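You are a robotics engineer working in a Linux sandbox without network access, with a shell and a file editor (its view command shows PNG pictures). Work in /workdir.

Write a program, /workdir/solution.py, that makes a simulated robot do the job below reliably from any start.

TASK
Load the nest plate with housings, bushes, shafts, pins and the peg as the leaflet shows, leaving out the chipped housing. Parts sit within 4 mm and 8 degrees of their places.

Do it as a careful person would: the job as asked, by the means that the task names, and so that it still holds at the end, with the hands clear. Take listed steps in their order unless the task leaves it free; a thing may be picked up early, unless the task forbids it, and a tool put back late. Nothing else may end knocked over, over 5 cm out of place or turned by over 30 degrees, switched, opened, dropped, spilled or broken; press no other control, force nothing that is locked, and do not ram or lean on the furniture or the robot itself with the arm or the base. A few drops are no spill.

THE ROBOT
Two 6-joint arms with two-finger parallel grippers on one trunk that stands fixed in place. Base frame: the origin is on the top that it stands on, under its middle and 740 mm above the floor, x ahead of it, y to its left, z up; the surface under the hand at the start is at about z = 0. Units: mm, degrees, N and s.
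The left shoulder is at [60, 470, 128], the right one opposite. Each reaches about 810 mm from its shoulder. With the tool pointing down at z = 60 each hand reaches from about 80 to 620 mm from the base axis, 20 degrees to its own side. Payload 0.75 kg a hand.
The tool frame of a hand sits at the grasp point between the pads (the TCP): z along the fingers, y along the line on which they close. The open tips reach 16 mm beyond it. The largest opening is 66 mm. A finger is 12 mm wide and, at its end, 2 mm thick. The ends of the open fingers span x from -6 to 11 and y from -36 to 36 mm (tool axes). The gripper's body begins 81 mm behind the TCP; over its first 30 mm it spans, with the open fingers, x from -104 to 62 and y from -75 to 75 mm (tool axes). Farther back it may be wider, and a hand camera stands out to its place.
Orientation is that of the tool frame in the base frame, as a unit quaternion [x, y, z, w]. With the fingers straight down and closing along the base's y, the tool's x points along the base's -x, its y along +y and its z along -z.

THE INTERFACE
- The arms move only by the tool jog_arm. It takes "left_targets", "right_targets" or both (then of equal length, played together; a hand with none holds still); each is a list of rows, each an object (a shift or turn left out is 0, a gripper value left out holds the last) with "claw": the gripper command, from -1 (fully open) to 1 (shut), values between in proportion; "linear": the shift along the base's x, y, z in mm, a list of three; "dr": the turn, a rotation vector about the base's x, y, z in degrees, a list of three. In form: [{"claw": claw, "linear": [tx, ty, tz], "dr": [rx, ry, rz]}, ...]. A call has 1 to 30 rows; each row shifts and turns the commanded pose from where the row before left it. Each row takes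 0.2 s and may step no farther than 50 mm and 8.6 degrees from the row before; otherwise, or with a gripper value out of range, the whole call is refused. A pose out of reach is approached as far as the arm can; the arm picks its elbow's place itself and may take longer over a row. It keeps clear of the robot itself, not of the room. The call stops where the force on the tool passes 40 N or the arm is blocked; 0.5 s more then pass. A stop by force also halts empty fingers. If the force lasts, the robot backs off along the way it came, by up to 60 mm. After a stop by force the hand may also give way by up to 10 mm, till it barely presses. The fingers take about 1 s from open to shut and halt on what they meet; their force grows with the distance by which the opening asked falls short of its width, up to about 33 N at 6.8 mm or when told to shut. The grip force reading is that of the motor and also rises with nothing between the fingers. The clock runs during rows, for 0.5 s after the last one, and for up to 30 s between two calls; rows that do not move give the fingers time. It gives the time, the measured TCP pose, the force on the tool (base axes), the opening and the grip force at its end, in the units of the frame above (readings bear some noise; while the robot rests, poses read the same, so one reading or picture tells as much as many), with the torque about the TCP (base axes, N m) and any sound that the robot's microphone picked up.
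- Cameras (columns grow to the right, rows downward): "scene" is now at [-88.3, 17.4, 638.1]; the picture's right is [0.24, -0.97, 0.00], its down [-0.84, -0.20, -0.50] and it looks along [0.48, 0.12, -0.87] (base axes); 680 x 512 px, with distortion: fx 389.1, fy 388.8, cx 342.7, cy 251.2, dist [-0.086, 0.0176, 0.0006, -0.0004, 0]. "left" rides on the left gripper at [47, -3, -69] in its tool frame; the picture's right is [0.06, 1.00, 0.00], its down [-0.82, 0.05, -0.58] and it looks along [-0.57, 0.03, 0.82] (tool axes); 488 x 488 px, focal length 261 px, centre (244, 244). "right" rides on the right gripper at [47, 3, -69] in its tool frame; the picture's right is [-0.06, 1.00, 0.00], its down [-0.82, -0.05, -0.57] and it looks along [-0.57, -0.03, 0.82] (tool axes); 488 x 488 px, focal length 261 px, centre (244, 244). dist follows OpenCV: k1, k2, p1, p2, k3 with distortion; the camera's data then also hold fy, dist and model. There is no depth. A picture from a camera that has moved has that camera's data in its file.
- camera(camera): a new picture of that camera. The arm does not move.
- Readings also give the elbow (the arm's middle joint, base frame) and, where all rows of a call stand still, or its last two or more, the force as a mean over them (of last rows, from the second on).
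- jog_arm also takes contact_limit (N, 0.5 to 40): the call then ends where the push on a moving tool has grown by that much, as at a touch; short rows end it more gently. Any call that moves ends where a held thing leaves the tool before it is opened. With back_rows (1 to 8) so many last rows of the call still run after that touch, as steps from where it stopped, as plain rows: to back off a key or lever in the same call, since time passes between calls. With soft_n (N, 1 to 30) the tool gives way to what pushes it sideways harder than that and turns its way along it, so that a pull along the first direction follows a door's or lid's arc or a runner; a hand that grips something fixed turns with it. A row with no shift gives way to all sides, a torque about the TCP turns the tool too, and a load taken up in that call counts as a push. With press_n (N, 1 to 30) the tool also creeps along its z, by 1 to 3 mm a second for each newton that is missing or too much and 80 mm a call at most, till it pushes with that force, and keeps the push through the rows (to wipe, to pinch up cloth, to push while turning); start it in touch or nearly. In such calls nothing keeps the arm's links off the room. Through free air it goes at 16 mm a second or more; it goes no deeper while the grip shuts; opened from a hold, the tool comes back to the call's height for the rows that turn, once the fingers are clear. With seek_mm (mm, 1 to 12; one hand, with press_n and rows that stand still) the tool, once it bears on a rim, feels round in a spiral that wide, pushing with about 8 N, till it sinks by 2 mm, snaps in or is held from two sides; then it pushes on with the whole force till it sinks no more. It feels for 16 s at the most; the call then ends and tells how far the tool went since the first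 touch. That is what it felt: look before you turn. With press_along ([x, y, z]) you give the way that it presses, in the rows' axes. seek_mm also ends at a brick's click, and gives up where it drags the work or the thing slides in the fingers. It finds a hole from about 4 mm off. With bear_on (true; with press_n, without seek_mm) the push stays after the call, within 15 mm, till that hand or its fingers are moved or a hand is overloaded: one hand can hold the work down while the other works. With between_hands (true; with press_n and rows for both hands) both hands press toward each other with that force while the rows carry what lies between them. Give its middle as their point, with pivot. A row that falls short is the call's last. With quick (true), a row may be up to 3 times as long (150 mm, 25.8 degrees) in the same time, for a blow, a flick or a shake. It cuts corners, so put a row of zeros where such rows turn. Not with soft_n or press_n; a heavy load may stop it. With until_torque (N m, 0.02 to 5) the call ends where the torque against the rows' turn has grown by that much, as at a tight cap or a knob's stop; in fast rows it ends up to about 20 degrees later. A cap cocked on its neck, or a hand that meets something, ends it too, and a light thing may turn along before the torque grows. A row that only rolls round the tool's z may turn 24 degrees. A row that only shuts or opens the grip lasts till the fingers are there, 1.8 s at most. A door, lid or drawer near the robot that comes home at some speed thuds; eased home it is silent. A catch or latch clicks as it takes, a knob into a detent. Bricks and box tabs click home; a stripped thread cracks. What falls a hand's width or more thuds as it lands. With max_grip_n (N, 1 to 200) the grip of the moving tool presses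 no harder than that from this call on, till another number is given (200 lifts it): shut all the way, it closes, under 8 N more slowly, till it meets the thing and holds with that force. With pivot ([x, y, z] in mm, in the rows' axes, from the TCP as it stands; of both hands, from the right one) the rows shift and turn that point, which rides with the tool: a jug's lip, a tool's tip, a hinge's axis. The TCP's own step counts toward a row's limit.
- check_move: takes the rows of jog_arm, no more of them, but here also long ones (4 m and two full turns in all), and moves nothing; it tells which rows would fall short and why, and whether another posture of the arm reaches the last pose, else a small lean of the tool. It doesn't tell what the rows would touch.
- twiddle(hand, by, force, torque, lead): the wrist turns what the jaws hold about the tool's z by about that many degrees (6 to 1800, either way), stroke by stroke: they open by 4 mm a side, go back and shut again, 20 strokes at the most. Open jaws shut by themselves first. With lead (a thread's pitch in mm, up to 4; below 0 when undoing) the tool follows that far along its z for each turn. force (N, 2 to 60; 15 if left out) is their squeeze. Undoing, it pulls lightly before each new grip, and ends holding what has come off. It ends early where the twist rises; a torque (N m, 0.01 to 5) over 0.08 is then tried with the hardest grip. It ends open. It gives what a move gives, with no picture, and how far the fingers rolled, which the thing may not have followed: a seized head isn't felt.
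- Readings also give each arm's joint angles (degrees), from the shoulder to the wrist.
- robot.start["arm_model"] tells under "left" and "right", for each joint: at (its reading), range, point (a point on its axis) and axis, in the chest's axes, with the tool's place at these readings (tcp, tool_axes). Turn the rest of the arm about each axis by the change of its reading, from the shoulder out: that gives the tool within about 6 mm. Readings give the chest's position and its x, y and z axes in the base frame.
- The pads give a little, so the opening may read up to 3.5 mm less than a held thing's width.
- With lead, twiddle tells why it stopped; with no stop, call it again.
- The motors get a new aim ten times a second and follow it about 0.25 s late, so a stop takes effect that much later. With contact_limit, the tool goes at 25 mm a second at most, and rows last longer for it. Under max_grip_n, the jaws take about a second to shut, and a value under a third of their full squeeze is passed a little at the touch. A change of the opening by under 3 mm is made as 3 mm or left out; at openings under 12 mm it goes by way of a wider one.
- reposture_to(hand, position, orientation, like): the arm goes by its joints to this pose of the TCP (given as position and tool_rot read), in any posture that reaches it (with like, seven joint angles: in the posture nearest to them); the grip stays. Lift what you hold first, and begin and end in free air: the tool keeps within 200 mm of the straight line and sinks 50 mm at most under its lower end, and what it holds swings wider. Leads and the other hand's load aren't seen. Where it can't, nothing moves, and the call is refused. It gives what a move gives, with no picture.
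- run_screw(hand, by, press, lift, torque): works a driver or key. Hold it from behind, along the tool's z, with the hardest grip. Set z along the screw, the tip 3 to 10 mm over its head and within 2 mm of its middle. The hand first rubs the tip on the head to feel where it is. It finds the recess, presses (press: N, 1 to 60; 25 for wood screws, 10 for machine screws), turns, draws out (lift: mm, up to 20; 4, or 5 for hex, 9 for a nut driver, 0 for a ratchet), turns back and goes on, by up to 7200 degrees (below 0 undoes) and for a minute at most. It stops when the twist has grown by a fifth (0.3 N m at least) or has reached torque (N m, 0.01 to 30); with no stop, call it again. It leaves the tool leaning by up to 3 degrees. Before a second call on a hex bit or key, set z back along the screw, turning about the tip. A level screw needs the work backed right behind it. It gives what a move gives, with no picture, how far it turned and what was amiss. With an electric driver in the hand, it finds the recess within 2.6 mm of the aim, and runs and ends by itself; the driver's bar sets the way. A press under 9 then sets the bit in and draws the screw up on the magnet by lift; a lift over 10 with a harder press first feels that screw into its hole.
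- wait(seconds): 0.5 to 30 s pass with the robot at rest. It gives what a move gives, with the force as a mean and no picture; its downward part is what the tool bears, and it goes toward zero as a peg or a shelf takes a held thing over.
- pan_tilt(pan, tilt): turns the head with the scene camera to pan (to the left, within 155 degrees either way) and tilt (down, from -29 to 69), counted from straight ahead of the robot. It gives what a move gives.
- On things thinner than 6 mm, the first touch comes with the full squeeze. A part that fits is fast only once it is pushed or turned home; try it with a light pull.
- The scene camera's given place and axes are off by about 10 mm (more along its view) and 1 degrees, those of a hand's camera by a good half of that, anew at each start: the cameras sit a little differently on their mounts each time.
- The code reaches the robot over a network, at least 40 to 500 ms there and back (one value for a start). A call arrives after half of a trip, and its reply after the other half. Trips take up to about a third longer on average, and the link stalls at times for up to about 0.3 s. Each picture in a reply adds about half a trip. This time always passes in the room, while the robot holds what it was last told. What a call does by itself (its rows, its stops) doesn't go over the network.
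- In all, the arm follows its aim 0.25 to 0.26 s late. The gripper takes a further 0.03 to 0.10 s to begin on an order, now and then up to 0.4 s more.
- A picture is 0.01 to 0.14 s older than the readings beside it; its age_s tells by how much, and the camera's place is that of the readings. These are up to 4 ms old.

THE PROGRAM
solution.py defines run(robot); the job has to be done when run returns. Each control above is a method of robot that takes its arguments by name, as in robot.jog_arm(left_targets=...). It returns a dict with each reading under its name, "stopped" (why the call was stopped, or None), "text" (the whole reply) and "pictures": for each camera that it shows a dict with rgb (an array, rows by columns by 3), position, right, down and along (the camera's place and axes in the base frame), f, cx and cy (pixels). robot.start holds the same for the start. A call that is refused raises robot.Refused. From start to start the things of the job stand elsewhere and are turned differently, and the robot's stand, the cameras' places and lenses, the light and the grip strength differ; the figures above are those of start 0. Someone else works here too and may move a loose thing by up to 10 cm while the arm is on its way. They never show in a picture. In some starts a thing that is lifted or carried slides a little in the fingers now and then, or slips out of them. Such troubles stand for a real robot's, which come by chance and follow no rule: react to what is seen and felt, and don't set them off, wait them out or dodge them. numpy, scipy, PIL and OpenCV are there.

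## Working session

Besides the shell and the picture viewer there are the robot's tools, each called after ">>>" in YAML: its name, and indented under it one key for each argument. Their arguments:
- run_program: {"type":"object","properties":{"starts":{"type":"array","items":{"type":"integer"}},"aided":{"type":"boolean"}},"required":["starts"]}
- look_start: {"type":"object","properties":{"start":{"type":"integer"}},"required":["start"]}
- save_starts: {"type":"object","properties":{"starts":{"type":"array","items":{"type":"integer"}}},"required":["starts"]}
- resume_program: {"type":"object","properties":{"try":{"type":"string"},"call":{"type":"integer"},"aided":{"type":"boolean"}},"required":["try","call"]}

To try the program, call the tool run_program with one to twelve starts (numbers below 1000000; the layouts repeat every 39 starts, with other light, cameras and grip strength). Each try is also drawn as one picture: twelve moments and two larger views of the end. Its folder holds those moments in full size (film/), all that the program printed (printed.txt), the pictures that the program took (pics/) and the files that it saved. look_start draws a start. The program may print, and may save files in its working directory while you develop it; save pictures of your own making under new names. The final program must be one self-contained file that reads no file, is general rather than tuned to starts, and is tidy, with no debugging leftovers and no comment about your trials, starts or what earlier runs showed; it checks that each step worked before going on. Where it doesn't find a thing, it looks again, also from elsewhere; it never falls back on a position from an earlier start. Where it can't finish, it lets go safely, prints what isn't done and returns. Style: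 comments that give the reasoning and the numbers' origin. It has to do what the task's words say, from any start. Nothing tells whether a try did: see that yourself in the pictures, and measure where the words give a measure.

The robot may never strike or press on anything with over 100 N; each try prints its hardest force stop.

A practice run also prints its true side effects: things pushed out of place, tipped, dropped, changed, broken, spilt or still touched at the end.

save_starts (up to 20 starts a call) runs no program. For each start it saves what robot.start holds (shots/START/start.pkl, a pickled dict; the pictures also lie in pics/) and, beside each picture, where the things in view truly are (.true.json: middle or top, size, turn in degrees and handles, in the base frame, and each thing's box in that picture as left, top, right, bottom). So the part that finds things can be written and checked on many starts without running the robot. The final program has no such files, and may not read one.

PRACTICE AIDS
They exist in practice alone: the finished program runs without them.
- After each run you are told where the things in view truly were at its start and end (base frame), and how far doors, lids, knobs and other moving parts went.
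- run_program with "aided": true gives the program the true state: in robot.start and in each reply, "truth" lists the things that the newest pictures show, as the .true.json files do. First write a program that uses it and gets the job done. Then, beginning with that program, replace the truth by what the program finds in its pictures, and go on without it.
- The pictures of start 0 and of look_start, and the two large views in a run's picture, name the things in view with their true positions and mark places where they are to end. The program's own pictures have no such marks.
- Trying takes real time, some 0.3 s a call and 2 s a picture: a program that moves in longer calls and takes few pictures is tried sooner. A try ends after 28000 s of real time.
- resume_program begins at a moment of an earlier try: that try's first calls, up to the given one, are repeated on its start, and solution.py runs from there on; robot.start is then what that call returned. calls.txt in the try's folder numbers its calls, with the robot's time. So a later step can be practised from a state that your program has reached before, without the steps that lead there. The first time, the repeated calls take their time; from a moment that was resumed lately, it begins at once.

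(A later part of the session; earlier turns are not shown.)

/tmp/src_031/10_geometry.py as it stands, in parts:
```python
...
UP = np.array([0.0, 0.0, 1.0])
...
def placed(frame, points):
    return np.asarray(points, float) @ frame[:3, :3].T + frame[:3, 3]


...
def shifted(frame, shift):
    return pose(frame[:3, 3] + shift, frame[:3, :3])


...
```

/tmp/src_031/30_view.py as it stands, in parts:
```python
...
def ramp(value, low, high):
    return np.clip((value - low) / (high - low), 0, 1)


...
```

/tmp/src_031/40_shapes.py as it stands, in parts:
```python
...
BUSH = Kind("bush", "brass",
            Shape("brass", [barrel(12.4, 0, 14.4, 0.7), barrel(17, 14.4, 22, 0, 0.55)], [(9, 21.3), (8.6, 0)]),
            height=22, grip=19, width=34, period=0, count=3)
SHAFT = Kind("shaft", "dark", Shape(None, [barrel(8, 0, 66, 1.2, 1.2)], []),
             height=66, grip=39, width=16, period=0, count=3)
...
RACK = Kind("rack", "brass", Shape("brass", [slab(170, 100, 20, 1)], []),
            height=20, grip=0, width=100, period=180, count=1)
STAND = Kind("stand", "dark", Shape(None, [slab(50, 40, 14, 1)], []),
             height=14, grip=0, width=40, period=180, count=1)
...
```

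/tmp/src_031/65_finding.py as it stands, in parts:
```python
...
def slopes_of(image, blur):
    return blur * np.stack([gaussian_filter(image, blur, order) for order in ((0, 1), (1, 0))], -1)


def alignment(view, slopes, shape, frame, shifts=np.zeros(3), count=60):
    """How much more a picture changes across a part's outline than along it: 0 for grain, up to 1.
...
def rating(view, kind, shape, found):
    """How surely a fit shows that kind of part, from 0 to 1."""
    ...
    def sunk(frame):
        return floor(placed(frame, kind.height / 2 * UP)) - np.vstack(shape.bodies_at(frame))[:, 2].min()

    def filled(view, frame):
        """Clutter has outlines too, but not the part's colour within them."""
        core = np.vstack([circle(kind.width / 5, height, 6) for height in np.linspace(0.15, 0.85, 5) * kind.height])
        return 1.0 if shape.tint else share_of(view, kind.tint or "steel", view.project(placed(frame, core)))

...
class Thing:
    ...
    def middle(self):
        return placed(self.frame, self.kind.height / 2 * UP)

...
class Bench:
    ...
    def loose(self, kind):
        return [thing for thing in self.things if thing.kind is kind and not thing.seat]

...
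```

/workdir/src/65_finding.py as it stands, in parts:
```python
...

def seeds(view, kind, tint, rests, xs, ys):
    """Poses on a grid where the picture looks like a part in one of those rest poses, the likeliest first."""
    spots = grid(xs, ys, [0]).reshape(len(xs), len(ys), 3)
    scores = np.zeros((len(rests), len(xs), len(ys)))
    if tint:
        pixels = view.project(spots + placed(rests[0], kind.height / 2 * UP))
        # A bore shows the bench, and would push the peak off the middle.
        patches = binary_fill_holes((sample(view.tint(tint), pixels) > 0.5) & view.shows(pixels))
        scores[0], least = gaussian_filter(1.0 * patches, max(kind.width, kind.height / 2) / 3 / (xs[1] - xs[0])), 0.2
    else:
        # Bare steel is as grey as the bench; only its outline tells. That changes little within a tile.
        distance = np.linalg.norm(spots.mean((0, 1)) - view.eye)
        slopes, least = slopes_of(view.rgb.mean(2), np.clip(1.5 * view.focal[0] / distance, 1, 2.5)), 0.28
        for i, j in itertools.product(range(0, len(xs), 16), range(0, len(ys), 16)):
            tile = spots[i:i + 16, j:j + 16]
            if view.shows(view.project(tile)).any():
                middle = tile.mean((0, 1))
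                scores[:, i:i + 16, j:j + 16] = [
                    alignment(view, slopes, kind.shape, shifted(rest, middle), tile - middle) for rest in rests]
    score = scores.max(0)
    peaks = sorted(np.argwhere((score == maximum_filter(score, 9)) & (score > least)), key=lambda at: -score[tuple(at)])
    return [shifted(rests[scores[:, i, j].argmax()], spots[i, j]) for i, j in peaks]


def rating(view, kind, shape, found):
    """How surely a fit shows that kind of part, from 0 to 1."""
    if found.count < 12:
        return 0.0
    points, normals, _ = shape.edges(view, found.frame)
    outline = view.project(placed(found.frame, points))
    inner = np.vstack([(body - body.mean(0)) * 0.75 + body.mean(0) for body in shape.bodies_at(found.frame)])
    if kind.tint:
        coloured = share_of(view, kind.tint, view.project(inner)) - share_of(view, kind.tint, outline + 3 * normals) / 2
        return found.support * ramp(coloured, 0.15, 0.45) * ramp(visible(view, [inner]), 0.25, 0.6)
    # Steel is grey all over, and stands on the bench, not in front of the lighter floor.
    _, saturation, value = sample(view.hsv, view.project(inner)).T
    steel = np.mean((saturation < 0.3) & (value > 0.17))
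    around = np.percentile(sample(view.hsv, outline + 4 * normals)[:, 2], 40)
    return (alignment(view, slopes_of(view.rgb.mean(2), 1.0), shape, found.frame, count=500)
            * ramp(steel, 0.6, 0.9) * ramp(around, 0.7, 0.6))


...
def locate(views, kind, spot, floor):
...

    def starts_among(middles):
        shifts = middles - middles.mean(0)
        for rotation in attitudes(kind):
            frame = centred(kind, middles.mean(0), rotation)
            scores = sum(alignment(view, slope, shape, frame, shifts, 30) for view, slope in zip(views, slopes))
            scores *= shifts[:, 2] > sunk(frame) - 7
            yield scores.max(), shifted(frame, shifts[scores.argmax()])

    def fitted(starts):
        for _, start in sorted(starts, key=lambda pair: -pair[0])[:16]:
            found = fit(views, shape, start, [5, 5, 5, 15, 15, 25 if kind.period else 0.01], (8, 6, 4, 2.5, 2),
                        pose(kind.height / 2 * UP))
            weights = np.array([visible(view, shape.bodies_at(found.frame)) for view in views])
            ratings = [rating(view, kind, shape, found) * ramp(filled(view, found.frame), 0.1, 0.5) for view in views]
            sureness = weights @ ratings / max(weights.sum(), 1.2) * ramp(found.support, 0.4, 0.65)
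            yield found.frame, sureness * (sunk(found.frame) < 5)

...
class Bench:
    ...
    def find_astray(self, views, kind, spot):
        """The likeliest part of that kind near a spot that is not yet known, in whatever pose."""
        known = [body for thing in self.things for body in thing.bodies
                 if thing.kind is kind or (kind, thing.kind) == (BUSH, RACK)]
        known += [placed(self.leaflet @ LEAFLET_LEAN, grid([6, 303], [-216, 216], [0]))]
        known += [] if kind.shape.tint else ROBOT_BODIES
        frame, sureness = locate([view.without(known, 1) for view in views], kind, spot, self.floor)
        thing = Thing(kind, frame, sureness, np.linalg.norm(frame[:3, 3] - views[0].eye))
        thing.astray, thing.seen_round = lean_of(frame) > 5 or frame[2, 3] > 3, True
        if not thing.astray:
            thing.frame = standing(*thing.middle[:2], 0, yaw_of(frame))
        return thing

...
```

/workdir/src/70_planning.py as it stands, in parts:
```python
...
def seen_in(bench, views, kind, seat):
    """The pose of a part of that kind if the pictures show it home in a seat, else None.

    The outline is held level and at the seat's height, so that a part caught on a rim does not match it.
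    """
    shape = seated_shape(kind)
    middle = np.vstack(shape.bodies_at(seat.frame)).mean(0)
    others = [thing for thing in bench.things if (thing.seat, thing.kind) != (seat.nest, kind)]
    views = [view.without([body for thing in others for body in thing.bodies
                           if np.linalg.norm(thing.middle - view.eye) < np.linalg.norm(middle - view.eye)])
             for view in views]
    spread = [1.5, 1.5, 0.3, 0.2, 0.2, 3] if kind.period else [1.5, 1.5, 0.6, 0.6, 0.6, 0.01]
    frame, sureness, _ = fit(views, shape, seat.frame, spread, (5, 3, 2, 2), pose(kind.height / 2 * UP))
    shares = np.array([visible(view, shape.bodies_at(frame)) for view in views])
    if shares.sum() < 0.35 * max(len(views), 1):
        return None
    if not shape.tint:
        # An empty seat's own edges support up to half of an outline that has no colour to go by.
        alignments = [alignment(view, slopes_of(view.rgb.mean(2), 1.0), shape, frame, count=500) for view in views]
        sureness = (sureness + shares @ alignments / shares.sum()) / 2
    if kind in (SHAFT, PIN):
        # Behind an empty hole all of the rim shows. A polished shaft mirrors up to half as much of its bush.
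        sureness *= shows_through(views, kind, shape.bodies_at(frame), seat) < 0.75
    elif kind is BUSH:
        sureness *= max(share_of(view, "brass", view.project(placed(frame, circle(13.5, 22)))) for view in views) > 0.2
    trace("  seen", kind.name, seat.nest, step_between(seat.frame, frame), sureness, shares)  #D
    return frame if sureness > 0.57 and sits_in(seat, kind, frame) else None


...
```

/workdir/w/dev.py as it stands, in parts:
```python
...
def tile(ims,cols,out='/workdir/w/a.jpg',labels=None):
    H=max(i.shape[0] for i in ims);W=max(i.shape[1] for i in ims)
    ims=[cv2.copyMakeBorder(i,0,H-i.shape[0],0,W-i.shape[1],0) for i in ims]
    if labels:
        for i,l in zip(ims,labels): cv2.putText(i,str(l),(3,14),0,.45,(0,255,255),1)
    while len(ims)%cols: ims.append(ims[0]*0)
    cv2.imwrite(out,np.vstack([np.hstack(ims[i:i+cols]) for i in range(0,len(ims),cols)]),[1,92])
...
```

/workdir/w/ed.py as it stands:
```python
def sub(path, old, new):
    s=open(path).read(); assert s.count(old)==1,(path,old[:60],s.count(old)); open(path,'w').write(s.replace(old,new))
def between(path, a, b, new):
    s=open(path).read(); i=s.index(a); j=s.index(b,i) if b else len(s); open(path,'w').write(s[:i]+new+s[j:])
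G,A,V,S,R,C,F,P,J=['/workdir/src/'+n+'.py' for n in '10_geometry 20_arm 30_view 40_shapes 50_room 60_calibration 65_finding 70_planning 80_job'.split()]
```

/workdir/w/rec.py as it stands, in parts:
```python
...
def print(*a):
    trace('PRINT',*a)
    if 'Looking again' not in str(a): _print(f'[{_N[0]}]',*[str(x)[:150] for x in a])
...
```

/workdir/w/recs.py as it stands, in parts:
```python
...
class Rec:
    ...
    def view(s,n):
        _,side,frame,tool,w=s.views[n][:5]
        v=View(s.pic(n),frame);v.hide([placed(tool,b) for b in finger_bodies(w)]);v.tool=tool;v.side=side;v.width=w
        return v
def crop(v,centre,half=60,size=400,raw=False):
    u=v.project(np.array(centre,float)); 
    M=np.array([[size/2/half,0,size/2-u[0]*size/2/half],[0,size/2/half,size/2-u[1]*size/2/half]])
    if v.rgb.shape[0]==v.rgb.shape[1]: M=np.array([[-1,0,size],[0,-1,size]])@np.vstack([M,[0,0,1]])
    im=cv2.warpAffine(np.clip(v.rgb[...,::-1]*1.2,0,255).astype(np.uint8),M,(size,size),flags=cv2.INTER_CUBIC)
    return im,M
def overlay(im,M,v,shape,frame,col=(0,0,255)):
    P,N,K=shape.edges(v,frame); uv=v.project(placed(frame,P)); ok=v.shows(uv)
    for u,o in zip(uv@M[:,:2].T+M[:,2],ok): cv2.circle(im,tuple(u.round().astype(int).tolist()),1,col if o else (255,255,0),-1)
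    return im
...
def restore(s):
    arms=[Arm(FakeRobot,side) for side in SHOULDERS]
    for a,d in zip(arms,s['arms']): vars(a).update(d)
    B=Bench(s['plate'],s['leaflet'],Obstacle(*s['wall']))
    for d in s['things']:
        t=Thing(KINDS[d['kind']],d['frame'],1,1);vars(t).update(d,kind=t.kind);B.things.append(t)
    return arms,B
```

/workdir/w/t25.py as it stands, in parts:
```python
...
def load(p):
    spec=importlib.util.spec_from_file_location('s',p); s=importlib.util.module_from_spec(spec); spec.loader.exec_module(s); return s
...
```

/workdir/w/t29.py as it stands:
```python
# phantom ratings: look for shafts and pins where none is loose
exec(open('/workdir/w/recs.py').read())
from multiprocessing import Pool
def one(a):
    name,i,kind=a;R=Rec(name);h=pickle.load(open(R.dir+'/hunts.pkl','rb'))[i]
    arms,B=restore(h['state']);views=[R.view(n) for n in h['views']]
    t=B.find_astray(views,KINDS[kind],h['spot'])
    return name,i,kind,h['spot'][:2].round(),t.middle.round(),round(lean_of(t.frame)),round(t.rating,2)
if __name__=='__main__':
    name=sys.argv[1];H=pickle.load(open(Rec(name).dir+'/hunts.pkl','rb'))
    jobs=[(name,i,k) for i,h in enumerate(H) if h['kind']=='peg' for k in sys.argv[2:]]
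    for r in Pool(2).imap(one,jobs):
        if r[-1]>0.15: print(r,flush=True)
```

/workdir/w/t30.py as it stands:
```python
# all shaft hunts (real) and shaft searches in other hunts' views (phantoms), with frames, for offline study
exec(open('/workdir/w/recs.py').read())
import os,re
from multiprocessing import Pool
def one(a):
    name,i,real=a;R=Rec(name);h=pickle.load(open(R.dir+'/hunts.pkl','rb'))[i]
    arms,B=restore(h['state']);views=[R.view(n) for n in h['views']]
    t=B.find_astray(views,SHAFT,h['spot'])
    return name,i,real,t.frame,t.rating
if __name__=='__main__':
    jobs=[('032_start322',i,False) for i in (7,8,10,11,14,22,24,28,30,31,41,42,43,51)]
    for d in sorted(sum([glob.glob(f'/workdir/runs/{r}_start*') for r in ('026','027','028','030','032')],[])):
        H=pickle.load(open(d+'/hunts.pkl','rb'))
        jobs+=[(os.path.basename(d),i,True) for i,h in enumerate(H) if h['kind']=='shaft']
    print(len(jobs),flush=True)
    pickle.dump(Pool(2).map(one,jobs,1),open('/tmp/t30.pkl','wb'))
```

View /workdir/w/a.jpg

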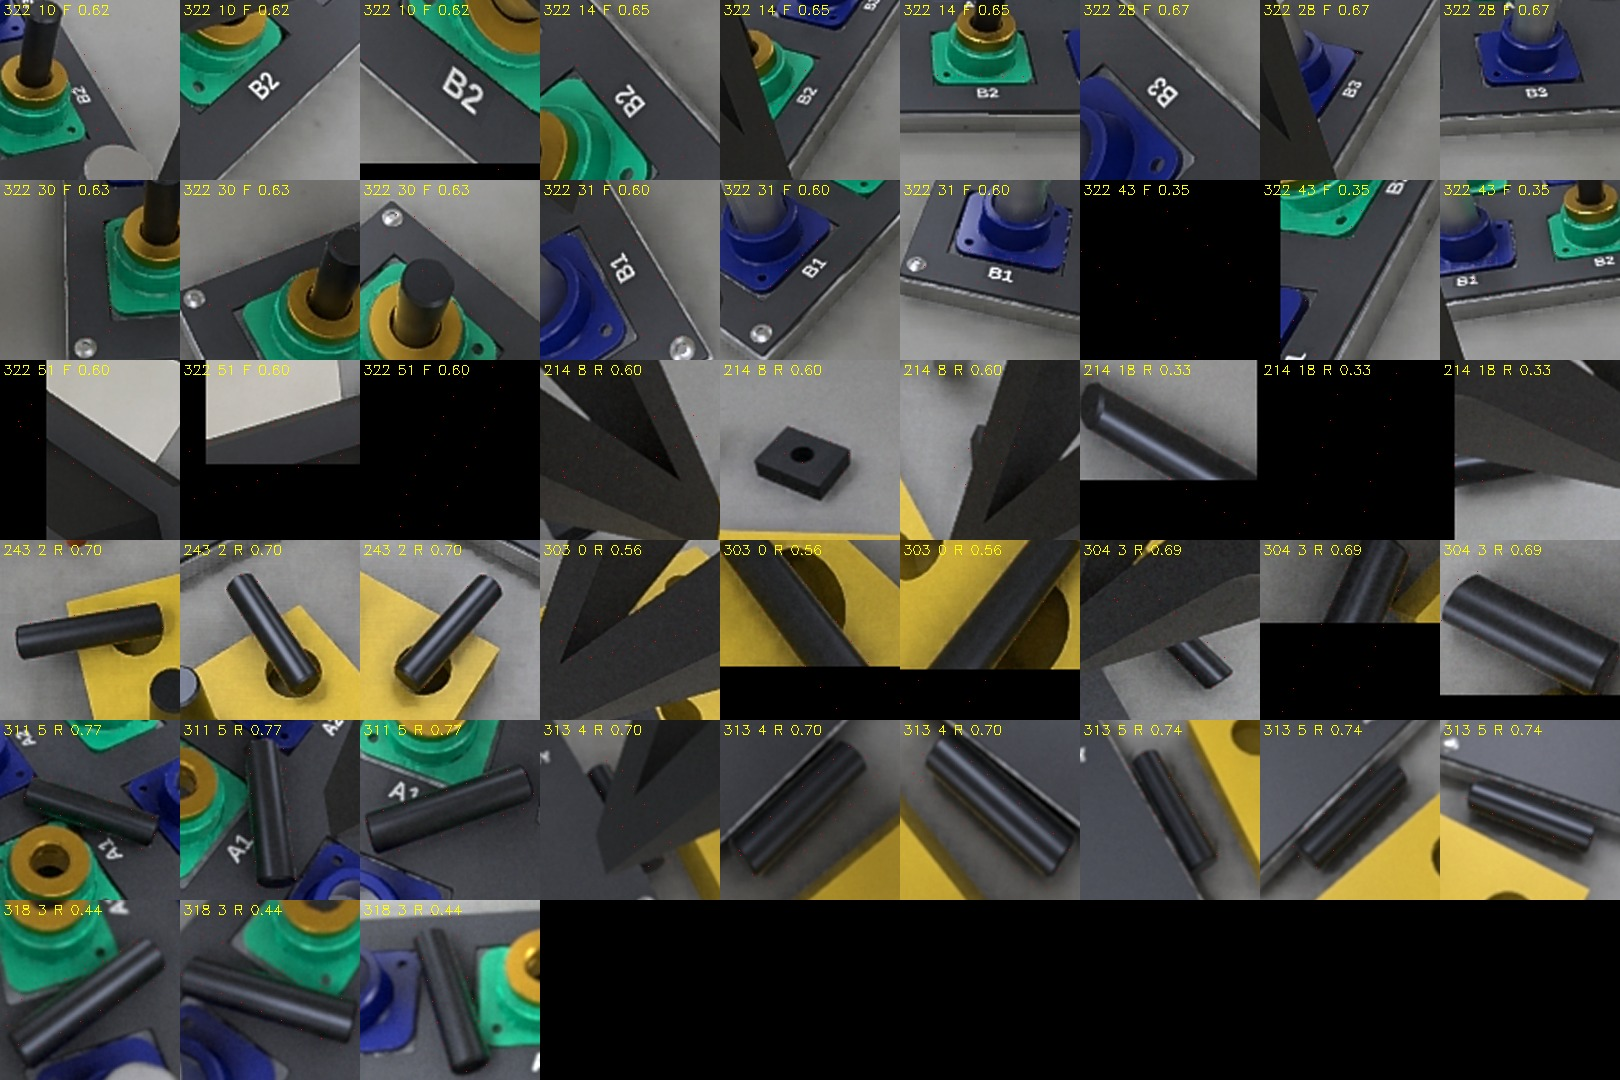

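```bash
cd /workdir && python3 - <<'E'
exec(open('w/ed.py').read())
sub(F,'''    def starts_among(middles):''','''    def plausible(view, found):
        """Strips of the plate are as dark as a shaft, but have an edge along less than half of its outline."""
        sureness = rating(view, kind, shape, found) * ramp(filled(view, found.frame), 0.1, 0.5)
        return sureness * ramp(outlined(view, shape, found.frame), 0.3, 0.55) if kind is SHAFT else sureness

    def starts_among(middles):''')
sub(F,"ratings = [rating(view, kind, shape, found) * ramp(filled(view, found.frame), 0.1, 0.5) for view in views]","ratings = [plausible(view, found) for view in views]")
sub(F,'''def seeds(view, kind''','''def outlined(view, shape, frame):
    """The alignment of one pose, taken in full detail."""
    return alignment(view, slopes_of(view.rgb.mean(2), 1.0), shape, frame, count=500)


def seeds(view, kind''')
sub(F,'''    return (alignment(view, slopes_of(view.rgb.mean(2), 1.0), shape, found.frame, count=500)
            * ramp(steel, 0.6, 0.9) * ramp(around, 0.7, 0.6))''','''    return outlined(view, shape, found.frame) * ramp(steel, 0.6, 0.9) * ramp(around, 0.7, 0.6)''')
sub(P,'''        alignments = [alignment(view, slopes_of(view.rgb.mean(2), 1.0), shape, frame, count=500) for view in views]
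        sureness = (sureness + shares @ alignments / shares.sum()) / 2''','''        sureness = (sureness + shares @ [outlined(view, shape, frame) for view in views] / shares.sum()) / 2''')
sub(F,"if thing.kind is kind or (kind, thing.kind) == (BUSH, RACK)]","if thing.kind is kind or (kind, thing.kind) in ((BUSH, RACK), (SHAFT, STAND))]")
E
cp /tmp/t30.pkl /tmp/t30_old.pkl; time OMP_NUM_THREADS=1 timeout 570 python3 w/t30.py; python3 - <<'E'
import pickle,numpy as np
A,B=(pickle.load(open(f'/tmp/{n}.pkl','rb')) for n in ('t30_old','t30'))
mid=lambda f:(f[:3,3]+33*f[:3,2]).round()
for a,b in zip(A,B):
    if not a[2] or abs(a[4]-b[4])>0.05 or np.linalg.norm(mid(a[3])-mid(b[3]))>3: print(a[:3],mid(a[3]),round(a[4],2),'->',mid(b[3]),round(b[4],2))
E
```

```text
82
('032_start322', 7, False) [342.   6.  38.] 0.2 -> [342.   7.  39.] 0.1
('032_start322', 8, False) [395. 172.  24.] 0.26 -> [395. 115.  28.] 0.01
('032_start322', 10, False) [238. 181.  24.] 0.62 -> [363. 128.  59.] 0.3
('032_start322', 11, False) [ 466. -188.   14.] 0.2 -> [ 0.  0. 33.] 0.0
('032_start322', 14, False) [239. 178.  23.] 0.65 -> [239. 178.  23.] 0.41
('032_start322', 22, False) [ 435. -133.   45.] 0.29 -> [354.   8.  42.] 0.06
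('032_start322', 24, False) [ 475. -162.   25.] 0.22 -> [ 457. -160.   31.] 0.51
('032_start322', 28, False) [238.  98.  22.] 0.67 -> [238.  92.  23.] 0.42
('032_start322', 30, False) [394. 267.  23.] 0.63 -> [394. 267.  23.] 0.38
('032_start322', 31, False) [240. 268.  22.] 0.6 -> [238. 236.  22.] 0.45
('032_start322', 41, False) [354.  -6.  36.] 0.2 -> [354.  -6.  36.] 0.05
('032_start322', 42, False) [ 465. -164.    8.] 0.16 -> [ 0.  0. 33.] 0.0
('032_start322', 43, False) [237. 225.  23.] 0.35 -> [237. 225.  23.] 0.35
('032_start322', 51, False) [-78. 519.   9.] 0.6 -> [-77. 519.   8.] 0.57
('026_start214', 8, True) [ 464. -188.   46.] 0.6 -> [ 372. -151.   28.] 0.0
('026_start214', 9, True) [ 472. -168.   20.] 0.1 -> [ 371. -144.   29.] 0.0
('026_start214', 12, True) [ 503. -171.    9.] 0.07 -> [401. -32.  30.] 0.17
('026_start214', 14, True) [352.   7.  39.] 0.29 -> [352.   7.  39.] 0.19
('026_start214', 15, True) [ 471. -137.   30.] 0.29 -> [368.  95.  43.] 0.1
('027_start243', 1, True) [316.  -7.  45.] 0.17 -> [316.  -7.  45.] 0.05
('028_start304', 3, True) [ 305. -216.   10.] 0.69 -> [ 305. -217.   10.] 0.57
('028_start306', 3, True) [ 189. -153.   28.] 0.84 -> [ 189. -153.   28.] 0.68
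('028_start308', 3, True) [ 209. -263.   33.] 0.54 -> [ 209. -263.   33.] 0.46
('028_start311', 5, True) [280.  90.  24.] 0.77 -> [280.  90.  24.] 0.66
('032_start324', 0, True) [ 422. -201.    9.] 0.61 -> [ 422. -201.    9.] 0.52
('032_start330', 5, True) [ 509. -233.   12.] 0.0 -> [ 242. -377.   34.] 0.31
('032_start331', 1, True) [321. 153.  23.] 0.7 -> [321. 153.  24.] 0.58
real	5m49.913s
user	11m27.977s
sys	0m1.833s
```

```bash
cd /workdir && OMP_NUM_THREADS=1 timeout 575 python3 w/t29.py 032_start322 pin
```

```text
('032_start322', 25, 'pin', array([570, -80]), array([398.,  -3.,  36.]), 69, np.float64(0.25))
('032_start322', 30, 'pin', array([380, 300]), array([520., 338.,  19.]), 75, np.float64(0.31))
```

```bash
cd /workdir && python3 - <<'E'
exec(open('w/ed.py').read())
between(F,'    def plausible(view, found):','    def starts_among','''    def plausible(view, found):
        sureness = rating(view, kind, shape, found) * ramp(filled(view, found.frame), 0.1, 0.5)
        if kind is SHAFT:
            # A strip of the plate is as dark as a shaft, but flat: it lacks the outline of one that lies on top.
            sureness *= ramp(outlined(view, shape, shifted(found.frame, max(sunk(found.frame), 0) * UP)), 0.3, 0.55)
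        return sureness

''')
E
cat > /tmp/t.py <<'E'
exec(open('/workdir/w/recs.py').read())
R=Rec('032_start322');H=pickle.load(open(R.dir+'/hunts.pkl','rb'));ims=[]
for name,i,real,frame,r in pickle.load(open('/tmp/t30.pkl','rb')):
    if not real and i in (24,10,51):
        arms,B=restore(H[i]['state']);print([(t.middle.round(),round(t.rating,2)) for t in B.loose(STAND)])
        for n in H[i]['views']:
            v=R.view(n);im,M=crop(v,placed(frame,33*UP),70,300);ims.append(overlay(im,M,v,SHAFT.shape,frame))
tile(ims,3)
E
python3 /tmp/t.py;  time OMP_NUM_THREADS=1 timeout 570 python3 w/t30.py; cat > /tmp/cmp.py <<'E'
import pickle,numpy as np
A,B=(pickle.load(open(f'/tmp/{n}.pkl','rb')) for n in ('t30_old','t30'))
mid=lambda f:(f[:3,3]+33*f[:3,2]).round()
for a,b in zip(A,B):
    if not a[2] or abs(a[4]-b[4])>0.05 or np.linalg.norm(mid(a[3])-mid(b[3]))>3: print(a[:3],mid(a[3]),round(a[4],2),'->',mid(b[3]),round(b[4],2))
E
python3 /tmp/cmp.py
```

```text
[(array([ 478., -165.,    7.]), np.float64(0.95))]
[(array([ 474., -180.,    7.]), np.float64(0.67))]
[(array([ 478., -165.,    7.]), np.float64(0.91))]
82
('032_start322', 7, False) [342.   6.  38.] 0.2 -> [346.  -7.  43.] 0.08
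('032_start322', 8, False) [395. 172.  24.] 0.26 -> [395. 115.  28.] 0.01
('032_start322', 10, False) [238. 181.  24.] 0.62 -> [363. 128.  59.] 0.3
('032_start322', 11, False) [ 466. -188.   14.] 0.2 -> [ 0.  0. 33.] 0.0
('032_start322', 14, False) [239. 178.  23.] 0.65 -> [237. 176.  23.] 0.3
('032_start322', 22, False) [ 435. -133.   45.] 0.29 -> [354.   8.  42.] 0.06
('032_start322', 24, False) [ 475. -162.   25.] 0.22 -> [ 457. -160.   31.] 0.51
('032_start322', 28, False) [238.  98.  22.] 0.67 -> [237. 100.  22.] 0.26
('032_start322', 30, False) [394. 267.  23.] 0.63 -> [394. 267.  23.] 0.42
('032_start322', 31, False) [240. 268.  22.] 0.6 -> [238. 236.  22.] 0.17
('032_start322', 41, False) [354.  -6.  36.] 0.2 -> [346.  -9.  36.] 0.02
('032_start322', 42, False) [ 465. -164.    8.] 0.16 -> [ 0.  0. 33.] 0.0
('032_start322', 43, False) [237. 225.  23.] 0.35 -> [237. 225.  23.] 0.33
('032_start322', 51, False) [-78. 519.   9.] 0.6 -> [-77. 518.   8.] 0.0
('026_start214', 8, True) [ 464. -188.   46.] 0.6 -> [ 372. -151.   28.] 0.0
('026_start214', 9, True) [ 472. -168.   20.] 0.1 -> [ 371. -144.   29.] 0.0
('026_start214', 12, True) [ 503. -171.    9.] 0.07 -> [401. -32.  30.] 0.17
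('026_start214', 14, True) [352.   7.  39.] 0.29 -> [358.  -2.  44.] 0.15
('026_start214', 15, True) [ 471. -137.   30.] 0.29 -> [368.  95.  43.] 0.1
('027_start243', 1, True) [316.  -7.  45.] 0.17 -> [316.  -7.  45.] 0.05
('028_start304', 3, True) [ 305. -216.   10.] 0.69 -> [ 305. -216.   10.] 0.56
('028_start306', 3, True) [ 189. -153.   28.] 0.84 -> [ 189. -153.   28.] 0.68
('028_start308', 3, True) [ 209. -263.   33.] 0.54 -> [ 209. -263.   33.] 0.46
('028_start311', 5, True) [280.  90.  24.] 0.77 -> [280.  90.  24.] 0.66
('032_start324', 0, True) [ 422. -201.    9.] 0.61 -> [ 421. -200.    9.] 0.53
('032_start330', 5, True) [ 509. -233.   12.] 0.0 -> [ 242. -377.   34.] 0.31
('032_start331', 1, True) [321. 153.  23.] 0.7 -> [321. 153.  24.] 0.58
real	6m29.073s
user	12m44.120s
sys	0m1.776s
```

View /workdir/w/a.jpg

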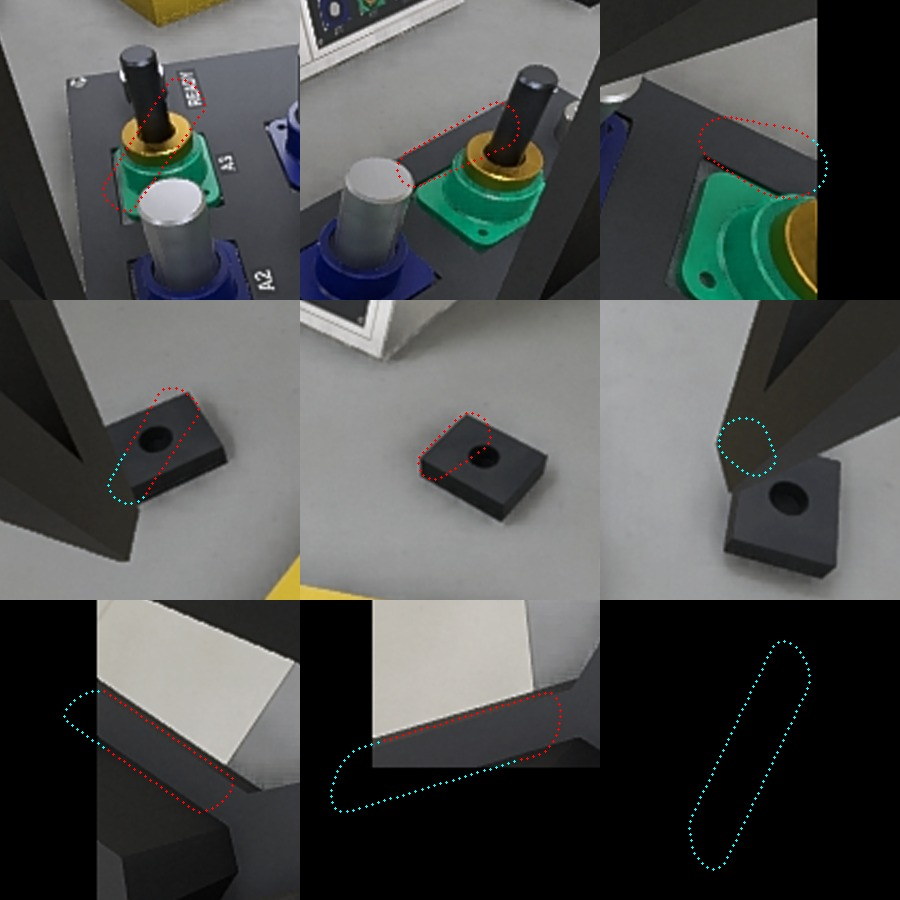

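```bash
cd /workdir && cmp solution.py /tmp/final_v2.py && echo same && wc solution.py && ls && diff -r src /tmp/src_031 | head -120
```

```text
same
  2102  14127 110888 solution.py
__pycache__
build.py
pics
runs
shots
solution.py
src
start0
w
diff -r src/65_finding.py /tmp/src_031/65_finding.py
36,40d35
< def outlined(view, shape, frame):
<     """The alignment of one pose, taken in full detail."""
<     return alignment(view, slopes_of(view.rgb.mean(2), 1.0), shape, frame, count=500)
< 
< 
79c74,75
<     return outlined(view, shape, found.frame) * ramp(steel, 0.6, 0.9) * ramp(around, 0.7, 0.6)
---
>     return (alignment(view, slopes_of(view.rgb.mean(2), 1.0), shape, found.frame, count=500)
>             * ramp(steel, 0.6, 0.9) * ramp(around, 0.7, 0.6))
128,134d123
<     def plausible(view, found):
<         sureness = rating(view, kind, shape, found) * ramp(filled(view, found.frame), 0.1, 0.5)
<         if kind is SHAFT:
<             # A strip of the plate is as dark as a shaft, but flat: it lacks the outline of one that lies on top.
<             sureness *= ramp(outlined(view, shape, shifted(found.frame, max(sunk(found.frame), 0) * UP)), 0.3, 0.55)
<         return sureness
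< 
148c137
<             ratings = [plausible(view, found) for view in views]
---
>             ratings = [rating(view, kind, shape, found) * ramp(filled(view, found.frame), 0.1, 0.5) for view in views]
301c290
<                  if thing.kind is kind or (kind, thing.kind) in ((BUSH, RACK), (SHAFT, STAND))]
---
>                  if thing.kind is kind or (kind, thing.kind) == (BUSH, RACK)]
diff -r src/70_planning.py /tmp/src_031/70_planning.py
86c86,87
<         sureness = (sureness + shares @ [outlined(view, shape, frame) for view in views] / shares.sum()) / 2
---
>         alignments = [alignment(view, slopes_of(view.rgb.mean(2), 1.0), shape, frame, count=500) for view in views]
>         sureness = (sureness + shares @ alignments / shares.sum()) / 2
```

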